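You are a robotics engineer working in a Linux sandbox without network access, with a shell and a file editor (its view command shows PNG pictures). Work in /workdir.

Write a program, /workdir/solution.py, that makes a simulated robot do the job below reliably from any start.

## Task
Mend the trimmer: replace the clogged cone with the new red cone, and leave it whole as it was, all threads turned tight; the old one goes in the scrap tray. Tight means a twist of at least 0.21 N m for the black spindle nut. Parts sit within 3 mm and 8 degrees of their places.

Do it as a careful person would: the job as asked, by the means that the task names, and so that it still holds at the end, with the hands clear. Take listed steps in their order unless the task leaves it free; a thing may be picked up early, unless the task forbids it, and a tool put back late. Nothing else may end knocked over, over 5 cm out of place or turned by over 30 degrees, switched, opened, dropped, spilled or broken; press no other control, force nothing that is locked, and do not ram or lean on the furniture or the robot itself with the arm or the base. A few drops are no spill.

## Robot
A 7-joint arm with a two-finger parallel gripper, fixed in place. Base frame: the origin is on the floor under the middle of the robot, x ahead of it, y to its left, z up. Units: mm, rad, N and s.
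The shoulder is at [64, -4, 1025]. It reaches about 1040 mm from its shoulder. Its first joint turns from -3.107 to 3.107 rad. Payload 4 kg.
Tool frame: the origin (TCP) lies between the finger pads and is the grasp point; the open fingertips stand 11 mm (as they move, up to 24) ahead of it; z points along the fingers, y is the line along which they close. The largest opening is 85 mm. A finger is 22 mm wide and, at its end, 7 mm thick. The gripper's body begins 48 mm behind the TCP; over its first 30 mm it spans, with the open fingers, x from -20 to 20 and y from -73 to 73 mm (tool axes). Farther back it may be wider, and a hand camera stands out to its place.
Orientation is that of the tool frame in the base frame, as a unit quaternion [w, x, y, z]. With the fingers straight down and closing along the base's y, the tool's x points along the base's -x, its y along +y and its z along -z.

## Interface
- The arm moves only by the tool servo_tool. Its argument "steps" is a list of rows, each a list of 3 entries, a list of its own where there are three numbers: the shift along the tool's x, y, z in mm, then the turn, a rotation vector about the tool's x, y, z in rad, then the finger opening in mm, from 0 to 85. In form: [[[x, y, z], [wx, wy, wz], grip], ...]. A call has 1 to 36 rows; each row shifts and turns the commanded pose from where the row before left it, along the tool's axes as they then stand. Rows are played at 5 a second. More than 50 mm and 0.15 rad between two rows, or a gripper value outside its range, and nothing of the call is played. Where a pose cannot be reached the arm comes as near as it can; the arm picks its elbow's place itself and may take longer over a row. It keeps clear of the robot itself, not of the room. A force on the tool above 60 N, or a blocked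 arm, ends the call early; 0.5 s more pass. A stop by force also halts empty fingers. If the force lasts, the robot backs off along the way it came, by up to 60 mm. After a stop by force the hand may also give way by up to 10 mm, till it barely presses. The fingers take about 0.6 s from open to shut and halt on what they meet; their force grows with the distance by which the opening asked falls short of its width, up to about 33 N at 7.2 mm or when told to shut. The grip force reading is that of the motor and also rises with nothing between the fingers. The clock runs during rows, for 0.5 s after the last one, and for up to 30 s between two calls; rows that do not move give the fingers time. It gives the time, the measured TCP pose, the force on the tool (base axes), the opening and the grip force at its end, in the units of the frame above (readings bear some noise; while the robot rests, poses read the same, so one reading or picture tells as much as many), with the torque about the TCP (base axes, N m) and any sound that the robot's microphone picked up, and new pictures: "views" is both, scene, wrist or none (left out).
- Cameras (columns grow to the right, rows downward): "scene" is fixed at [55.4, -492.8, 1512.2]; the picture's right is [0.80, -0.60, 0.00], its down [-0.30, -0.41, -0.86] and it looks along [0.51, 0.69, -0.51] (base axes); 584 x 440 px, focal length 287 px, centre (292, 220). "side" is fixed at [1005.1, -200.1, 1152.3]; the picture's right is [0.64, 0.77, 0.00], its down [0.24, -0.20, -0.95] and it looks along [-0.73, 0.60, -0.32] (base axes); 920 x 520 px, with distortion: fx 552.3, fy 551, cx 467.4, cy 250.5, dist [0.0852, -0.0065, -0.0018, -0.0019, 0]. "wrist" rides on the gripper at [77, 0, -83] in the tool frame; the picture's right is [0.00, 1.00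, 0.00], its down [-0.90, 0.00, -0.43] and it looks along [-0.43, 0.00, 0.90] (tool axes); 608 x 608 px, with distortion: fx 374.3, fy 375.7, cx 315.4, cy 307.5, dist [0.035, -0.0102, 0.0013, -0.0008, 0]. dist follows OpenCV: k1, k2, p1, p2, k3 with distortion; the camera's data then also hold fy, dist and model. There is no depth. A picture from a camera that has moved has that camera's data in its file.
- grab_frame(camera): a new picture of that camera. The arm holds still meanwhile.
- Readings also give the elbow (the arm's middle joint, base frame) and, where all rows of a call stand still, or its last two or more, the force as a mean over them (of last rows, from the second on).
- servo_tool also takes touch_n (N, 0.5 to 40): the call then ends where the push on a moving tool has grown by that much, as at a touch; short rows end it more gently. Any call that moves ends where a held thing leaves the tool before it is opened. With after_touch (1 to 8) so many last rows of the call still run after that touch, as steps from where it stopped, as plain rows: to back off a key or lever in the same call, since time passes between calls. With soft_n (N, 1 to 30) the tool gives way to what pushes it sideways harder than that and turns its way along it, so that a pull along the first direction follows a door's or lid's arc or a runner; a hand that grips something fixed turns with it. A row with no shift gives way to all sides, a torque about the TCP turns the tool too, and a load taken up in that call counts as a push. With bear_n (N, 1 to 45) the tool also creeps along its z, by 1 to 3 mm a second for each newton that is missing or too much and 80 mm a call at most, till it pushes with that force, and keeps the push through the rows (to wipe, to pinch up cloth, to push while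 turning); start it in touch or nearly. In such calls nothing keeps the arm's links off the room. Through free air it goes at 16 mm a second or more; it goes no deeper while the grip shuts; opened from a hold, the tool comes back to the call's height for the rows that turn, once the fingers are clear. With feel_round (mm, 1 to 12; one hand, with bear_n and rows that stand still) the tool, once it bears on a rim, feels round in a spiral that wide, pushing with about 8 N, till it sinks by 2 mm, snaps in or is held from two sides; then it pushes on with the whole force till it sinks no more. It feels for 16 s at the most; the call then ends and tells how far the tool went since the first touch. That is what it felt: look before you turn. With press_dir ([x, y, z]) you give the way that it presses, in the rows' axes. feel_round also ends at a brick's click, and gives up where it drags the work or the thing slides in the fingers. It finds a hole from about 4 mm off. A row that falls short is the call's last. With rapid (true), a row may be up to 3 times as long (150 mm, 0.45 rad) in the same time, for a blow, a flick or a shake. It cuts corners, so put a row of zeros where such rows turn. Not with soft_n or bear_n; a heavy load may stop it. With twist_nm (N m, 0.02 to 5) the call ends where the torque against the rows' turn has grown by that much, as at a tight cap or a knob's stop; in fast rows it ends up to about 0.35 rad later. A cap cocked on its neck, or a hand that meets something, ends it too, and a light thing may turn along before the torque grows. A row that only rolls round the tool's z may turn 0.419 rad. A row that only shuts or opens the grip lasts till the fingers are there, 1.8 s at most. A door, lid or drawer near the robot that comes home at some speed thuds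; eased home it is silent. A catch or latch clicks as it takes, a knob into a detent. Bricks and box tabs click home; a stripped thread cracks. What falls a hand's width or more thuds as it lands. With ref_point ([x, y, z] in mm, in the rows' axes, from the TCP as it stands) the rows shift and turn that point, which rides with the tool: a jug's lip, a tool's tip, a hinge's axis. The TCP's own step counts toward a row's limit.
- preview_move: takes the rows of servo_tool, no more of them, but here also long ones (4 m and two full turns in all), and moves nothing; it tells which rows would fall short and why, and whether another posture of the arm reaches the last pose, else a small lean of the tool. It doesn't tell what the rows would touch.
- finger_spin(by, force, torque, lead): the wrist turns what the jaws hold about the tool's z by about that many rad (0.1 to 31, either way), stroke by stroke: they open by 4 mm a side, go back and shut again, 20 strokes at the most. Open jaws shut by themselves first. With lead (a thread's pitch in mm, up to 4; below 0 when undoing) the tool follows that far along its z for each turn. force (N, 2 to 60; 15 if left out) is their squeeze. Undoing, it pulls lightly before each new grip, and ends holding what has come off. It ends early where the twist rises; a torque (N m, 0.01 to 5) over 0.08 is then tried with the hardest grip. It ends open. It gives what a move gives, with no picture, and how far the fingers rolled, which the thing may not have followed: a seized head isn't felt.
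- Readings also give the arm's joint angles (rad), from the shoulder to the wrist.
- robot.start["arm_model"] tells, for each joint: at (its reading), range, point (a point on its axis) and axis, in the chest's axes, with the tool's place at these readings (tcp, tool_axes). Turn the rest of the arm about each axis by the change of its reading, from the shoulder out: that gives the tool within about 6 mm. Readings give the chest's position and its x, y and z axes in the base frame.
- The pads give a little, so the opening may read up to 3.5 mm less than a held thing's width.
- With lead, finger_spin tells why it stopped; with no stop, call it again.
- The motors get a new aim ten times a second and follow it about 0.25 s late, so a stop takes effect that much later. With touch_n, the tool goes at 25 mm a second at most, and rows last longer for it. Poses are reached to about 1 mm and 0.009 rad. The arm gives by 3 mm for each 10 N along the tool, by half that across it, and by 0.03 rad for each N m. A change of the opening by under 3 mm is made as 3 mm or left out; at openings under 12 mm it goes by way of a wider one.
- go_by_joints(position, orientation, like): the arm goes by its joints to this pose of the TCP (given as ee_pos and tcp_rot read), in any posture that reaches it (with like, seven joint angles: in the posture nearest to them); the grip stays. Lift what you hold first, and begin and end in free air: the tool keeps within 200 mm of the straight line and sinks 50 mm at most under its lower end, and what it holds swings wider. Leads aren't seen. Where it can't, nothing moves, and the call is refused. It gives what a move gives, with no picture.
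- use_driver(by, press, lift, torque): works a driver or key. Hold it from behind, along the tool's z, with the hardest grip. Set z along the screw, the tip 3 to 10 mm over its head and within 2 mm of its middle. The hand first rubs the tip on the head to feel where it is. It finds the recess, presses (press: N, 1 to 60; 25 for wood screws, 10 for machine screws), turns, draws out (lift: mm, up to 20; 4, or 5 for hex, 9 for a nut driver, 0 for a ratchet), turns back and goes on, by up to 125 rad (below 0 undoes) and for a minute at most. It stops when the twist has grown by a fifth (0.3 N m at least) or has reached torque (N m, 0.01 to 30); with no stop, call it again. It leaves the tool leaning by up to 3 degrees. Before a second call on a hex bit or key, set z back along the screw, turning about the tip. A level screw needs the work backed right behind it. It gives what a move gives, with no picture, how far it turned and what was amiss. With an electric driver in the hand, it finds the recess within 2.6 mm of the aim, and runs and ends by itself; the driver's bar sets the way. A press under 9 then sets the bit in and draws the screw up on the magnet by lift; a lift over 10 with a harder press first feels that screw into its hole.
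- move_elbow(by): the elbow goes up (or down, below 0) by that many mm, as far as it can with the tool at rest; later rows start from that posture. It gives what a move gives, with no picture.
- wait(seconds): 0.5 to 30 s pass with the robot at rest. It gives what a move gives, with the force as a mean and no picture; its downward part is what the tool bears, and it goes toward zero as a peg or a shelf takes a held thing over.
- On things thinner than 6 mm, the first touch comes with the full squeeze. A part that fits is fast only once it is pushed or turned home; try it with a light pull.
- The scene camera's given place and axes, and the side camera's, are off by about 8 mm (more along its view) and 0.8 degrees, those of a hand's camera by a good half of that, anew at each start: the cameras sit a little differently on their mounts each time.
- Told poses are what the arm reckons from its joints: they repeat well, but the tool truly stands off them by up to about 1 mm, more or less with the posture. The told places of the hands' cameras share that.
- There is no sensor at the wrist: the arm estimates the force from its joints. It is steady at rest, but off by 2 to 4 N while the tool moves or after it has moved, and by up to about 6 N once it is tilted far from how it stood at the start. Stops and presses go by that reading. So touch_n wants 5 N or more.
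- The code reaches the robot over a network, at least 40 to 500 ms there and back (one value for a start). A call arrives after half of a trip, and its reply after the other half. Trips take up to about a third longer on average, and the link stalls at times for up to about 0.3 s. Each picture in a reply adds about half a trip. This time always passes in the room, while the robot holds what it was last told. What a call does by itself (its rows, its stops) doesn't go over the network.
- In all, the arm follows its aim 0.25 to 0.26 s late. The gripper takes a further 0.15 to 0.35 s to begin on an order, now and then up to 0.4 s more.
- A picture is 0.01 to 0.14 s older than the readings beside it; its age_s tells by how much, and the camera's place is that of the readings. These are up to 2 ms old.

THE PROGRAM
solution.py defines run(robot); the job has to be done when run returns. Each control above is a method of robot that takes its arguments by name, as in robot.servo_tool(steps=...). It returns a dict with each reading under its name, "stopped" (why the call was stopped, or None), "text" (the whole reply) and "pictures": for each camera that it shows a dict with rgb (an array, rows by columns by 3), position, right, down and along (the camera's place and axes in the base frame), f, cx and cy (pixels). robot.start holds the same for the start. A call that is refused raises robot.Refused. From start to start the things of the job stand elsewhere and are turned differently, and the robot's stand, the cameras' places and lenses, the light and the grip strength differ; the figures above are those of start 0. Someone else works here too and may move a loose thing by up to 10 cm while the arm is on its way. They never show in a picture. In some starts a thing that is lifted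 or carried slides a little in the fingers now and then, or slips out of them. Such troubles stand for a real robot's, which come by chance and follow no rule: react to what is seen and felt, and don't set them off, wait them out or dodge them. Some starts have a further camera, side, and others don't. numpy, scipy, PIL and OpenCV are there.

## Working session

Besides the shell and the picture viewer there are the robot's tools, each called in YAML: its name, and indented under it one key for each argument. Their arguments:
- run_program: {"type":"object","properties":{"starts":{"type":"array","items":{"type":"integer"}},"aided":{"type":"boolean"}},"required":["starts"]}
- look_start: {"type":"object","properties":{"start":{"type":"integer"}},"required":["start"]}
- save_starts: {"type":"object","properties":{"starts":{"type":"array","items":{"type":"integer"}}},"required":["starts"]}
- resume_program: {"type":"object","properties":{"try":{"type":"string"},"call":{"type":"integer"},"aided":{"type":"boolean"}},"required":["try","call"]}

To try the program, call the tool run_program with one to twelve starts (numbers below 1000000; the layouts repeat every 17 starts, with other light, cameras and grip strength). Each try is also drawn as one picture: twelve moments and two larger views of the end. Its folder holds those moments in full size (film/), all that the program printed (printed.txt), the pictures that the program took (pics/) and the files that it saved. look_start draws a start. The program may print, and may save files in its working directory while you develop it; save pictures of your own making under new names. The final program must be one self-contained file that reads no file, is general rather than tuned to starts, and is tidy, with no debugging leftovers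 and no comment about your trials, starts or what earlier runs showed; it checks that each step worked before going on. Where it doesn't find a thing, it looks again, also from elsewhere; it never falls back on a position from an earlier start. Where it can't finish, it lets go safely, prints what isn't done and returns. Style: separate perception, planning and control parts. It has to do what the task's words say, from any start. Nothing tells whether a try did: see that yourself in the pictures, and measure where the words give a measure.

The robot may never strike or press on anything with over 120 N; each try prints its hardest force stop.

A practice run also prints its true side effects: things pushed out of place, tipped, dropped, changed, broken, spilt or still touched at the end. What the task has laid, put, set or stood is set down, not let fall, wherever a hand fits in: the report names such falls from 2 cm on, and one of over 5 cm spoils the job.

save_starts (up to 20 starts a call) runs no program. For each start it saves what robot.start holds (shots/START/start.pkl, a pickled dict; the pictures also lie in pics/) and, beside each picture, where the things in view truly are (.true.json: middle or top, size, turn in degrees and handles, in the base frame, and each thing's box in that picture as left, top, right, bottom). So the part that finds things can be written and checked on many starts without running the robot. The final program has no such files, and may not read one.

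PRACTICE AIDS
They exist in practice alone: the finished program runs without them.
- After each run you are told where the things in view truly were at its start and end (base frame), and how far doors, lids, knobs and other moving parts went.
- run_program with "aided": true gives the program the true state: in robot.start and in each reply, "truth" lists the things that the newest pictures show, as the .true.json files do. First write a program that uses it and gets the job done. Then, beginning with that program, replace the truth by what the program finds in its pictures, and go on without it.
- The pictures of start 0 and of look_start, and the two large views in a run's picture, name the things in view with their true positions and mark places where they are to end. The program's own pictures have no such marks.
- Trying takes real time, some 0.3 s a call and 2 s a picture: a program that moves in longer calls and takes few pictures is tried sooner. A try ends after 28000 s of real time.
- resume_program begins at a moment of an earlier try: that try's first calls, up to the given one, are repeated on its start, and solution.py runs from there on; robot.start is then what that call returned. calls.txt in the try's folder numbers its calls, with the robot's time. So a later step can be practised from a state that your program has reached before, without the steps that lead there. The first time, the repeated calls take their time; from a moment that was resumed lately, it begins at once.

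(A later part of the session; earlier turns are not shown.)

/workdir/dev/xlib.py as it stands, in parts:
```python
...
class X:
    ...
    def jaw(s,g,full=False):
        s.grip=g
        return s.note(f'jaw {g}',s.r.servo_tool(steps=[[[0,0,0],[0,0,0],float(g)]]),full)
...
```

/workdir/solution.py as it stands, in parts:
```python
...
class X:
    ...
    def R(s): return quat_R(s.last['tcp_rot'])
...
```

```bash
cd /workdir; cat runs/007*/printed.txt | grep -v "^chest\|^elbow\|^joint\|^torque\|^grip_w\|^finger_f" | cut -c1-330
```

```text
--- off [0, 0]
mv [576.  293.7 921. ] 350.3 [576.1, 293.9, 921.7] [-0.7, 0.4, -1.2] [0.03, 0.05, -0.1] 24.7 None | chest axes: [[1.0, 0.0, 0.0], [0.0, 1.0, 0.0], [0.0, 0.0, 1.0]]
mv [576.  293.7 855. ] 353.6 [576.3, 293.4, 900.0] [1.0, -2.0, 1.1] [0.26, 0.2, -0.04] 24.7 stopped in row 13: the force on the tool changed by as much as was asked; the commanded pose now lies on the row's line, as far along as the tool got | 
     red cone [576.0, 294.0, 882.0] -10.0 0;
feel 361.0 [576.6, 293.1, 859.8] [-1.0, 0.3, 1.4] [0.07, -0.12, 0.0] 24.7 stopped in row 5: it sank and bears again, or is held from two sides; the commanded pose is now the measured one | 
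 the tool's z of: [5.411, -1.745]
the tool went since the first touch: [0.3, 0.0, -40.2]
stopped in row 5: it sank and bears again, or is held from two sides; the commanded pose is now the measured one
     red cone [576.0, 294.0, 842.0] -9.0 0;
mv [576.6 293.1 921. ] 365.4 [577.8, 292.8, 919.8] [-0.9, -0.6, -0.8] [0.2, 0.02, -0.18] 24.7 None | chest axes: [[1.0, 0.0, 0.0], [0.0, 1.0, 0.0], [0.0, 0.0, 1.0]]
--- off [0.7, -0.7]
mv [576.7 293.  921. ] 366.2 [576.7, 293.0, 921.9] [0.0, -1.0, -0.1] [0.26, 0.13, -0.32] 24.7 None | chest axes: [[1.0, 0.0, 0.0], [0.0, 1.0, 0.0], [0.0, 0.0, 1.0]]
mv [576.7 293.  855. ] 373.7 [576.6, 293.0, 859.4] [0.6, -1.8, 2.9] [0.32, 0.25, 0.11] 24.7 stopped in row 34: the force on the tool changed by as much as was asked; the commanded pose now lies on the row's line, as far along as the tool got | 
     red cone [576.0, 294.0, 842.0] -9.0 0;
mv [576.6 293.  921. ] 377.3 [576.4, 292.7, 920.8] [-0.5, 0.3, -1.5] [0.0, 0.12, -0.29] 24.7 None | chest axes: [[1.0, 0.0, 0.0], [0.0, 1.0, 0.0], [0.0, 0.0, 1.0]]
--- off [-0.7, 0.7]
mv [575.3 294.4 921. ] 378.2 [574.9, 295.0, 920.7] [-0.3, 0.8, -0.7] [-0.04, 0.0, -0.24] 24.7 None | chest axes: [[1.0, 0.0, 0.0], [0.0, 1.0, 0.0], [0.0, 0.0, 1.0]]
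mv [575.3 294.4 855. ] 380.0 [575.8, 295.1, 917.0] [0.3, -0.4, 0.3] [0.05, 0.3, -0.05] 24.7 stopped in row 6: the force on the tool changed by as much as was asked; the commanded pose now lies on the row's line, as far along as the tool got | 
     red cone [575.0, 296.0, 899.0] -9.0 0;
feel 389.3 [577.0, 292.9, 859.9] [0.7, -0.6, -0.2] [0.26, 0.15, -0.07] 24.7 stopped in row 5: it sank and bears again, or is held from two sides; the commanded pose is now the measured one | 
the tool's z of: [5.411, -1.745]
the tool went since the first touch: [1.4, -2.2, -57.2]
stopped in row 5: it sank and bears again, or is held from two sides; the commanded pose is now the measured one
     red cone [576.0, 294.0, 842.0] -9.0 0;
mv [577.  292.9 921. ] 392.9 [577.0, 292.3, 921.0] [0.4, -0.6, -1.6] [0.1, 0.17, -0.33] 24.7 None | chest axes: [[1.0, 0.0, 0.0], [0.0, 1.0, 0.0], [0.0, 0.0, 1.0]]
--- off [0.7, 0.7]
mv [576.7 294.4 921. ] 393.8 [577.5, 294.8, 920.7] [1.2, -0.6, -1.2] [0.16, 0.12, -0.18] 24.7 None | chest axes: [[1.0, 0.0, 0.0], [0.0, 1.0, 0.0], [0.0, 0.0, 1.0]]
mv [576.7 294.4 855. ] 395.6 [577.1, 294.1, 916.8] [1.0, -0.8, -0.4] [-0.03, 0.33, -0.12] 24.7 stopped in row 6: the force on the tool changed by as much as was asked; the commanded pose now lies on the row's line, as far along as the tool got | 
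     red cone [576.0, 295.0, 899.0] -9.0 0;
feel 404.6 [576.9, 292.8, 860.0] [-0.1, -1.5, -0.8] [0.41, 0.14, -0.11] 24.5 stopped in row 5: it sank and bears again, or is held from two sides; the commanded pose is now the measured one | 
he tool's z of: [5.411, -1.745]
the tool went since the first touch: [-0.3, -2.1, -57.0]
stopped in row 5: it sank and bears again, or is held from two sides; the commanded pose is now the measured one
     red cone [576.0, 294.0, 842.0] -8.0 0;
mv [576.9 292.8 921. ] 408.2 [576.9, 292.5, 921.3] [-1.1, -0.9, -1.1] [0.24, -0.03, -0.34] 24.5 None | chest axes: [[1.0, 0.0, 0.0], [0.0, 1.0, 0.0], [0.0, 0.0, 1.0]]
--- off [-1.5, -1.5]
mv [574.5 292.2 921. ] 409.1 [575.2, 292.4, 920.6] [-0.7, -0.7, -0.8] [0.29, 0.08, -0.19] 24.5 None | chest axes: [[1.0, 0.0, 0.0], [0.0, 1.0, 0.0], [0.0, 0.0, 1.0]]
mv [574.5 292.2 855. ] 412.5 [576.2, 292.6, 900.0] [-0.1, -0.7, 1.3] [0.25, 0.0, 0.06] 24.5 stopped in row 13: the force on the tool changed by as much as was asked; the commanded pose now lies on the row's line, as far along as the tool got | 
     red cone [575.0, 293.0, 882.0] -8.0 1;
feel 419.9 [576.6, 293.1, 860.1] [-0.2, -0.9, 0.1] [0.2, 0.11, -0.03] 24.5 stopped in row 5: it sank and bears again, or is held from two sides; the commanded pose is now the measured one | 
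 the tool's z of: [5.411, -1.745]
the tool went since the first touch: [0.6, 0.4, -40.1]
stopped in row 5: it sank and bears again, or is held from two sides; the commanded pose is now the measured one
     red cone [576.0, 294.0, 842.0] -7.0 1;
mv [576.6 293.1 921. ] 423.4 [576.9, 293.7, 921.8] [-0.7, -0.1, -0.7] [0.1, 0.09, -0.34] 24.5 None | chest axes: [[1.0, 0.0, 0.0], [0.0, 1.0, 0.0], [0.0, 0.0, 1.0]]
--- off [2, -2]
mv [578.  291.7 921. ] 424.3 [577.8, 291.8, 920.3] [-1.2, 0.2, 0.3] [0.14, 0.06, -0.16] 24.5 None | chest axes: [[1.0, 0.0, 0.0], [0.0, 1.0, 0.0], [0.0, 0.0, 1.0]]
mv [578.  291.7 855. ] 426.0 [577.9, 291.9, 917.3] [-1.5, 0.1, 1.9] [0.01, -0.07, -0.05] 24.5 stopped in row 5: the force on the tool changed by as much as was asked; the commanded pose now lies on the row's line, as far along as the tool got | 
     red cone [577.0, 293.0, 899.0] -7.0 0;
feel 438.4 [576.9, 291.7, 860.2] [-0.9, 0.7, 0.1] [0.24, 0.11, -0.05] 24.0 stopped in row 5: it sank and bears again, or is held from two sides; the commanded pose is now the measured one | 
 the tool's z of: [5.411, -1.745]
the tool went since the first touch: [-0.5, -0.8, 0.3]
stopped in row 5: it sank and bears again, or is held from two sides; the commanded pose is now the measured one
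     red cone [576.0, 293.0, 842.0] -5.0 0;
mv [576.9 291.7 921. ] 442.2 [576.8, 291.5, 921.6] [-0.3, -0.4, -0.5] [0.19, 0.09, -0.31] 24.0 None | chest axes: [[1.0, 0.0, 0.0], [0.0, 1.0, 0.0], [0.0, 0.0, 1.0]]
```

```bash
cd /workdir; tail -4 runs/005_start3/calls.txt; cat > dev/e7.py <<'E'
def tr(r):
    return [(t['centre'],t['yaw']) for t in r['truth'] if t['name'] in('black spindle nut',)]
def run(robot):
    x=X(robot); x.grip=0
    def turn(a,g=0.,n=1,**k):
        r=robot.servo_tool(steps=[[[0,0,0],[0,0,a],g]]*n+([[[0,0,0],[0,0,0],g]]*2 if not k else []),**k); x.last=r
        print('turn',a,'yaw %.3f'%x.yaw,r['ee_pos'],r['contact_force'],r['torque'],r['grip_width'],r['finger_force'],r['stopped'],[ (k,v) for k,v in r.items() if 'sound' in k or 'hear' in k],tr(robot.grab_frame(camera='wrist')) if g==0 else ''); return r
    print('free')
    for i in range(4): turn(-0.03,44.)
    for i in range(4): turn(0.03,44.)
    x.jaw(0)
    for i in range(14): turn(0.03)
    for i in range(12): r=turn(0.1)
    print(r['text'])
E
cat dev/xlib.py dev/e7.py > solution.py
```

```text
149 566.2 s finger_spin
150 566.4 s grab_frame
151 579.1 s finger_spin
152 579.2 s grab_frame
```

resume_program:
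  try: "005_start3"
  call: 152
  aided: true

```text
start 3: the program ran to its end; ended at 632 s after 61 calls; force stops 0; side effects: at nut is still touched; picture: runs/008_start3/film.png
truly, at the start (base frame, mm): red cone middle [460.0, 331.0, 758.0], turned -10.0 degrees; steel flange middle [576.0, 294.0, 864.0], turned -45.0 degrees; black spindle nut middle [576.0, 294.0, 877.0], turned -45.0 degrees; clogged cone middle [576.0, 294.0, 842.0], turned -45.0 degrees; scrap tray top [700.0, 149.0, 744.0], turned -45.0 degrees; arch trimmer middle [576.0, 294.0, 811.0], turned -45.0 degrees; scrap tray middle [700.0, 149.0, 752.0], turned -45.0 degrees
truly, at the end (base frame, mm): red cone middle [576.0, 293.0, 842.0], turned -9.0 degrees; steel flange middle [576.0, 294.0, 864.0], turned -33.0 degrees; black spindle nut middle [576.0, 294.0, 877.0], turned -27.0 degrees; clogged cone middle [702.0, 149.0, 762.0], turned -45.0 degrees; scrap tray top [700.0, 149.0, 744.0], turned -45.0 degrees; arch trimmer middle [576.0, 294.0, 811.0], turned -45.0 degrees; cast brush middle [700.0, 375.0, 748.0], turned -37.0 degrees; scrap tray middle [700.0, 149.0, 752.0], turned -45.0 degrees; dial middle [580.0, 523.0, 788.0], turned to 0.0 degrees (shut 0.0, open 355.0); kitchen timer middle [580.0, 523.0, 757.0], turned -45.0 degrees; bath time dial middle [819.0, 543.0, 775.0], turned to 0.0 degrees (shut 0.0, open 270.0); top blue cabinet drawer middle [527.0, 329.0, 526.0], slid to 0.0 (shut 0.0, open 315.0); bath go key middle [854.0, 518.0, 775.0], slid to -0.0 (shut 0.0, open 2.0); kitchen scale tare button middle [904.0, 162.0, 759.0], slid to -0.0 (shut 0.0, open 2.0); kitchen scale middle [926.0, 262.0, 749.0], turned -45.0 degrees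; curing time dial middle [609.0, 681.0, 825.0], turned to 0.0 degrees (shut 0.0, open 270.0)
truly, parts that move: dial turns from 0 (shut) to 355 (open) degrees: 0 at the start, 0 to 0 on the way, 0 at the end; bath time dial turns from 0 (shut) to 270 (open) degrees: 0 at the start, 0 to 0 on the way, 0 at the end; bath go key slides from 0 (shut) to 2 (open) mm: -0 at the start, -0 to -0 on the way, -0 at the end; kitchen scale tare button slides from 0 (shut) to 2 (open) mm: -0 at the start, -0 to -0 on the way, -0 at the end; curing time dial turns from 0 (shut) to 270 (open) degrees: 0 at the start, 0 to 0 on the way, 0 at the end; top blue cabinet drawer slides from 0 (shut) to 315 (open) mm: 0 at the start, 0 to 0 on the way, 0 at the end; start key slides from 0 (shut) to 2 (open) mm: -0 at the start, -0 to -0 on the way, -0 at the end; curing box door turns from 0 (shut) to 115 (open) degrees: 0 at the start, 0 to 0 on the way, 0 at the end
rn 0.03 yaw 0.705 [576.5, 293.5, 895.4] [1.5, -0.7, 0.2] [0.12, 0.1, 0.33] 29.5 43.8 None [] [([576.0, 294.0, 877.0], -26.0)]
turn 0.03 yaw 0.671 [576.3, 293.4, 895.4] [0.9, -0.7, 0.5] [0.3, 0.29, 0.4] 30.0 44.0 None [] [([576.0, 294.0, 877.0], -26.0)]
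turn 0.03 yaw 0.643 [576.5, 293.5, 895.3] [1.7, -0.1, 0.8] [-0.06, -0.02, 0.3] 30.0 43.9 None [] [([576.0, 294.0, 877.0], -26.0)]
turn 0.1 yaw 0.538 [576.5, 293.5, 895.3] [1.2, -0.2, 1.4] [0.04, 0.23, 0.15] 30.0 43.7 None [] [([576.0, 294.0, 877.0], -26.0)]
turn 0.1 yaw 0.429 [576.4, 293.4, 895.3] [2.4, 2.3, 0.5] [0.03, 0.01, 0.03] 29.5 43.8 None [] [([576.0, 294.0, 877.0], -26.0)]
turn 0.1 yaw 0.338 [576.2, 293.3, 895.3] [0.4, -0.2, 0.1] [0.16, 0.08, 0.21] 28.8 43.8 None [] [([576.0, 294.0, 877.0], -27.0)]
turn 0.1 yaw 0.251 [576.2, 293.3, 895.3] [0.1, -1.4, 1.1] [0.46, 0.16, 0.35] 29.3 44.0 None [] [([576.0, 294.0, 877.0], -27.0)]
turn 0.1 yaw 0.144 [575.8, 293.2, 895.3] [-1.7, -0.6, 2.1] [0.12, 0.43, 0.13] 30.0 44.1 None [] [([576.0, 294.0, 877.0], -27.0)]
turn 0.1 yaw 0.042 [575.9, 293.2, 895.4] [-1.6, -1.0, 0.6] [0.42, 0.07, 0.15] 30.0 44.4 None [] [([576.0, 294.0, 877.0], -27.0)]
turn 0.1 yaw -0.064 [575.8, 293.3, 895.5] [-1.0, 0.3, 0.7] [-0.02, 0.14, -0.08] 29.5 44.0 None [] [([576.0, 294.0, 877.0], -27.0)]
turn 0.1 yaw -0.114 [576.0, 293.1, 895.7] [4.2, 4.0, -0.3] [0.26, 0.28, -0.23] 29.5 43.9 None [] [([576.0, 294.0, 877.0], -27.0)]
turn 0.1 yaw -0.116 [575.9, 293.1, 895.7] [4.5, 4.1, 0.1] [0.13, 0.18, -0.08] 29.5 43.8 None [] [([576.0, 294.0, 877.0], -27.0)]
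turn 0.1 yaw -0.116 [575.9, 293.1, 895.7] [7.4, 2.3, 0.6] [0.36, 0.17, -0.22] 29.5 44.0 None [] [([576.0, 294.0, 877.0], -27.0)]
turn 0.1 yaw -0.118 [575.8, 293.1, 895.7] [8.8, 2.0, 0.7] [0.29, 0.14, -0.22] 29.5 43.9 None [] [([576.0, 294.0, 877.0], -27.0)]
turn 0.1 yaw -0.120 [575.7, 293.1, 895.7] [10.1, 1.5, 1.9] [0.31, 0.14, -0.28] 29.5 43.6 None [] [([576.0, 294.0, 877.0], -27.0)]
time: 631.7
ee_pos: [575.7, 293.1, 895.7]
tcp_rot: [0.002, 0.06, 0.998, 0.007]
contact_force: [10.1, 1.5, 1.9]
torque: [0.31, 0.14, -0.28]
grip_width: 29.5
finger_force: 43.6
joint angles: [1.021, 1.414, 1.955, 1.194, -1.576, 1.983, -3.061]
elbow: [289.8, 348.1, 1085.1]
out of reach, approached as far as the arm can: row 1 (row 1: joint 7 at its end (1 is at the shoulder); short by 1.0 mm and 0.105 rad)
joints allow a turn about the tool's z of: [0.0, -6.109]
chest position: [0.3, 0.2, 1024.9]
chest axes: [[1.0, 0.0, -0.0002], [0.0, 1.0, 0.0], [0.0002, 0.0, 1.0]]
```

```bash
cd /workdir; cat runs/008*/printed.txt | cut -c1-230 | head -24
```

```text
free
turn -0.03 yaw 1.079 [576.0, 293.3, 895.6] [0.9, -0.6, 0.6] [0.16, 0.36, -0.11] 43.9 0.1 None [] 
turn -0.03 yaw 1.107 [576.1, 293.3, 895.7] [0.7, -0.2, 0.6] [0.2, 0.26, -0.05] 43.9 0.0 None [] 
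turn -0.03 yaw 1.139 [576.0, 293.3, 895.7] [0.8, -0.1, 1.0] [0.1, 0.32, -0.08] 43.9 0.0 None [] 
turn -0.03 yaw 1.172 [575.9, 293.3, 895.7] [0.4, 0.2, 1.2] [0.04, 0.14, 0.02] 43.9 0.1 None [] 
turn 0.03 yaw 1.139 [576.0, 293.2, 895.6] [1.0, -0.6, 0.9] [0.23, 0.42, -0.1] 43.9 0.1 None [] 
turn 0.03 yaw 1.113 [576.0, 293.2, 895.6] [0.8, -1.1, 1.2] [0.31, 0.39, -0.32] 43.9 0.1 None [] 
turn 0.03 yaw 1.082 [576.1, 293.2, 895.6] [0.7, -1.3, 1.3] [0.34, 0.27, -0.27] 43.9 0.1 None [] 
turn 0.03 yaw 1.050 [576.2, 293.1, 895.6] [0.9, -1.3, 1.9] [0.22, 0.35, -0.28] 43.9 0.0 None [] 
## jaw 0 t 591.5 p [576.2, 293.1, 895.7] yaw 1.050 tilt [-0.004   0.0069] F [-0.1, -1.6, 2.9] T [0.27, 0.2, -0.26] w 28.8 43.4 q [0.742, 0.824, 0.485, 1.159, -0.375, 1.246, -2.363] None
turn 0.03 yaw 1.033 [576.2, 293.2, 895.7] [1.4, -1.3, 1.5] [0.44, 0.32, 0.07] 28.8 43.8 None [] [([576.0, 294.0, 877.0], -16.0)]
turn 0.03 yaw 0.999 [576.2, 293.2, 895.7] [0.8, -0.9, 1.6] [0.38, 0.11, 0.06] 28.8 44.5 None [] [([576.0, 294.0, 877.0], -17.0)]
turn 0.03 yaw 0.974 [576.2, 293.2, 895.7] [0.9, -1.6, 1.2] [0.54, 0.28, 0.13] 29.3 43.7 None [] [([576.0, 294.0, 877.0], -18.0)]
turn 0.03 yaw 0.947 [576.2, 293.2, 895.7] [0.8, -2.4, 1.1] [0.44, 0.16, 0.35] 29.3 44.1 None [] [([576.0, 294.0, 877.0], -19.0)]
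turn 0.03 yaw 0.911 [576.2, 293.3, 895.6] [-0.6, -1.3, 1.0] [0.16, 0.02, 0.27] 29.3 44.0 None [] [([576.0, 294.0, 877.0], -21.0)]
turn 0.03 yaw 0.884 [576.2, 293.3, 895.6] [0.4, -1.8, 0.9] [0.28, 0.09, 0.33] 29.3 43.4 None [] [([576.0, 294.0, 877.0], -22.0)]
turn 0.03 yaw 0.856 [576.2, 293.3, 895.6] [0.2, -1.7, 1.1] [0.5, 0.27, 0.23] 29.3 43.6 None [] [([576.0, 294.0, 877.0], -23.0)]
turn 0.03 yaw 0.827 [576.2, 293.3, 895.5] [1.0, -1.5, 0.2] [0.16, 0.15, 0.17] 29.3 44.1 None [] [([576.0, 294.0, 877.0], -24.0)]
turn 0.03 yaw 0.795 [576.3, 293.3, 895.5] [0.7, -1.6, 0.3] [0.21, 0.32, 0.33] 29.3 44.4 None [] [([576.0, 294.0, 877.0], -25.0)]
turn 0.03 yaw 0.767 [576.3, 293.4, 895.5] [0.6, -0.9, 0.3] [0.15, 0.16, 0.41] 29.5 43.5 None [] [([576.0, 294.0, 877.0], -26.0)]
turn 0.03 yaw 0.730 [576.5, 293.5, 895.4] [1.2, -0.7, 0.3] [0.24, 0.1, 0.21] 29.5 43.7 None [] [([576.0, 294.0, 877.0], -26.0)]
turn 0.03 yaw 0.705 [576.5, 293.5, 895.4] [1.5, -0.7, 0.2] [0.12, 0.1, 0.33] 29.5 43.8 None [] [([576.0, 294.0, 877.0], -26.0)]
turn 0.03 yaw 0.671 [576.3, 293.4, 895.4] [0.9, -0.7, 0.5] [0.3, 0.29, 0.4] 30.0 44.0 None [] [([576.0, 294.0, 877.0], -26.0)]
turn 0.03 yaw 0.643 [576.5, 293.5, 895.3] [1.7, -0.1, 0.8] [-0.06, -0.02, 0.3] 30.0 43.9 None [] [([576.0, 294.0, 877.0], -26.0)]
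```

```bash
cd /workdir; cat > dev/a1.py <<'E'
import numpy as np, cv2, pickle
from scipy.spatial.transform import Rotation
def wrap(a): return (a+np.pi)%(2*np.pi)-np.pi
def upright(yaw): return Rotation.from_euler('z',yaw).as_matrix()@np.diag([-1.,1,-1])
def azim(p): return np.arctan2(p[1],p[0]-60)
class Arm:
    def __init__(s,robot):
        s.robot=robot; s.opening=85.; s.n=0; s.take(robot.start); s.sync()
    def take(s,r,tag=''):
        s.r=r; s.pos=np.array(r['ee_pos'],float); w,x,y,z=r['tcp_rot']; s.rot=Rotation.from_quat([x,y,z,w]).as_matrix()
        extra=[l for l in r['text'].split('\n') if l.split(':')[0] not in ('time','ee_pos','tcp_rot','contact_force','torque','grip_width','finger_force','joint angles','elbow','chest position','chest axes','mean force',"joints allow a turn about the tool's z of") and not l.startswith('truth')]
        print(f"{tag:8s} t{r['time']} {r['ee_pos']} F{r['contact_force']} w{r['grip_width']}/{r['finger_force']} q7 {r['joint angles'][6]} elb {r['elbow'][2]}",' | '.join(e[:110] for e in extra))
        return r
    def sync(s): s.aim=s.pos.copy(); s.aimR=s.rot.copy()
    @property
    def yaw(s): return np.arctan2(-s.aimR[1,0],-s.aimR[0,0])
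    def go(s,p,yaw=None,step=40,tag='go',**k):
        p=np.array(p,float); yaw=s.yaw if yaw is None else yaw
        q7=s.r['joint angles'][6]; daz=wrap(azim(p)-azim(s.aim))
        dy=wrap(q7+wrap(yaw-s.yaw)-daz)-q7+daz if abs(wrap(yaw-s.yaw))>0.05 else wrap(yaw-s.yaw)
        lean=Rotation.from_matrix(upright(s.yaw).T@s.aimR).as_rotvec()
        n=int(max(1,np.ceil(np.linalg.norm(p-s.aim)/step),np.ceil(abs(dy)/0.14)))
        rows=[];R=s.aimR
        for i in range(1,n+1):
            R1=upright(s.yaw+dy*i/n)@Rotation.from_rotvec(lean*(1-i/n)).as_matrix()
            rows.append([(R.T@(p-s.aim)/n).tolist(),Rotation.from_matrix(R.T@R1).as_rotvec().tolist(),s.opening]); R=R1
        while rows:
            r=s.take(s.robot.servo_tool(steps=rows[:36],**k),tag); rows=rows[36:]
            if r['stopped']: s.sync(); return r
        if np.linalg.norm(s.pos-p)>3: s.sync()
        else:
            s.aim=p+0.4*(s.pos-p); s.aimR=R@Rotation.from_rotvec(0.4*Rotation.from_matrix(R.T@s.rot).as_rotvec()).as_matrix()
        return r
    def jaw(s,g):
        s.opening=float(g); return s.take(s.robot.servo_tool(steps=[[[0,0,0],[0,0,0],s.opening]]),'jaw')
    def feel(s):
        r=s.take(s.robot.servo_tool(steps=[[[0,0,0],[0,0,0],s.opening]]*5,bear_n=8,feel_round=4),'feel'); s.sync(); return r
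    def spin(s,**k):
        r=s.take(s.robot.finger_spin(**k),'spin'); s.sync(); s.opening=0. if r['finger_force']>10 else 44.; return r
    def look(s,tag,cam='wrist'):
        r=s.robot.grab_frame(camera=cam); d=dict(r); d.update({k:s.r[k] for k in('ee_pos','tcp_rot','grip_width')})
        pickle.dump(d,open(f'snap_{s.n:02d}_{tag}.pkl','wb')); s.n+=1
        s.T={}
        for t in r['truth']:
            if 'centre' in t or t['name'] not in s.T: s.T[t['name']]=t
        print('   LOOK',s.n-1,tag,*[f"{n.split()[-2]} {s.T[n]['centre']} t{s.T[n]['tilt']};" for n in (NUT,FL,OLD,NEW) if n in s.T], 'tray',s.T.get('scrap tray',{}).get('centre'))
        return s.T
NUT,FL,OLD,NEW='black spindle nut','steel flange','clogged cone','red cone'
H={NUT:16,FL:9,OLD:36,NEW:36}; G={NUT:26.5,FL:25,OLD:36,NEW:36}
def run(robot):
    a=Arm(robot)
    def find(name):
        T=a.look('find_'+name.split()[-2])
        for cam in ('scene','side'):
            if name not in T and cam in robot.start['pictures']: T=a.look('find',cam)
        t=T[name]; return np.array(t.get('centre',t.get('top'))),t.get('tilt',0)
    T={t['name']:t for t in robot.start['truth']}
    N=np.array(T[NUT]['centre'][:2]); ty=np.radians(T[NUT]['yaw']); ex=np.array([np.cos(ty),np.sin(ty)]); ey=np.array([-ex[1],ex[0]])
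    C=np.array(T[NEW]['centre'][:2])
    def yw(p,rho): return wrap(azim(p)-np.pi+rho)
    s=np.sign(a.r['joint angles'][6])
    a.go([*(N+40*ex),1080],yw(N,s*2.2)); a.look('over')
    a.go([*(N-150*ex),1040],yw(N,s*2.2)); a.look('over')
    for rho in (2.2,.75,-.75,-2.2):
        a.go([*N,940],yw(N,s*rho)); a.look('cal')
    a.jaw(0); a.go([*N,918],yw(N,-1.57)); a.go([*N,900],step=1,touch_n=6,tag='touch'); a.go([*N,925]); a.jaw(50)
    a.go([*N,895.5],step=10); a.look('nutpre')
    for i in range(6):
        r=a.spin(by=-12.6,force=30,lead=-1.25)
        if r['stopped']: break
    a.opening=0.; a.look('nutoff')
    cands=[N+lx*ex+ly*ey for lx in(-150,-220,-290) for ly in(0,-60,60)]
    A=[c for c in cands if np.linalg.norm(c-C)>85][0]
    B=[c for c in cands if np.linalg.norm(c-C)>85 and np.linalg.norm(c-A)>65][0]
    def away(p):
        d=N-p; rho=wrap(np.arctan2(d[1],d[0])-azim(p)+np.pi); return yw(p,np.clip(rho,-2.3,2.3))
    def held(name):
        return a.r['finger_force']>10 and a.r['grip_width']>15
    def setdown(name,P,z):
        a.go([*N,895+G[name]],step=8); a.look('held')
        a.go([*P,895+G[name]],away(P)); a.look('held')
        if not held(name): print('LOST',name); a.look('lost','scene'); a.jaw(85); a.go([*a.aim[:2],1000]); a.look('lost'); raise SystemExit
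        if name==OLD: P=find('scrap tray')[0][:2]; a.go([*P,895+G[name]])
        a.go([*P,z+G[name]+15]); a.look('low'); a.go([*P,z+G[name]-5],step=2,touch_n=6,tag='touch'); a.jaw(48); a.go([*P,850]); a.look('set'); a.go([*P,940])
    def lift(name,z):
        a.go([*N,940],yw(N,1.57)); a.look('stack'); a.go([*N,z+G[name]],step=15); a.look('pre'); a.jaw(0); a.look('grip')
    def fetch(name,P):
        a.jaw(85); a.go([*P,940],away(P))
        P=find(name)[0][:2]; a.go([*P,830],away(P)); c,t=find(name); P=c[:2]; a.jaw(48); a.go([*P,740+H[name]+35]); c,t=find(name)
        if np.linalg.norm(c[:2]-P)>3: print('MOVED LATE')
        P=c[:2]; a.go([*P,740+H[name]+35]); a.go([*P,740+G[name]],step=10); a.look('pre'); a.jaw(0); a.look('grip')
        a.go([*P,895+G[name]]); a.look('held'); a.go([*N,895+G[name]],yw(N,1.57)); a.go([*N,888+G[name]]); a.look('held')
        if not held(name): print('LOST',name); a.look('lost','scene'); a.jaw(85); a.go([*a.aim[:2],1000]); a.look('lost'); raise SystemExit
    def seat(name,z):
        a.go([*N,z+G[name]-4],step=2,touch_n=6,tag='touch')
        if a.pos[2]>z+G[name]+2.5: a.feel()
        a.look('in')
    try:
        setdown(NUT,A,740)
        lift(FL,860); setdown(FL,B,740)
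        lift(OLD,824); setdown(OLD,N+190*ex-15*ey,744)
        a.go([*N,940],yw(N,1.57)); a.look('stack')
        fetch(NEW,C); seat(NEW,824); a.jaw(48); a.go([*N,940]); a.look('stack')
        fetch(FL,B); seat(FL,860); a.jaw(48); a.go([*N,940]); a.look('stack')
        fetch(NUT,A); seat(NUT,876)
        for i in range(6):
            r=a.spin(by=12.6,force=30,lead=1.25,torque=0.35)
            if r['stopped']: break
        a.look('tight'); a.go([*N,940]); a.look('stack')
    except SystemExit: pass
E
cp dev/a1.py solution.py
```

```text
(no output)
```

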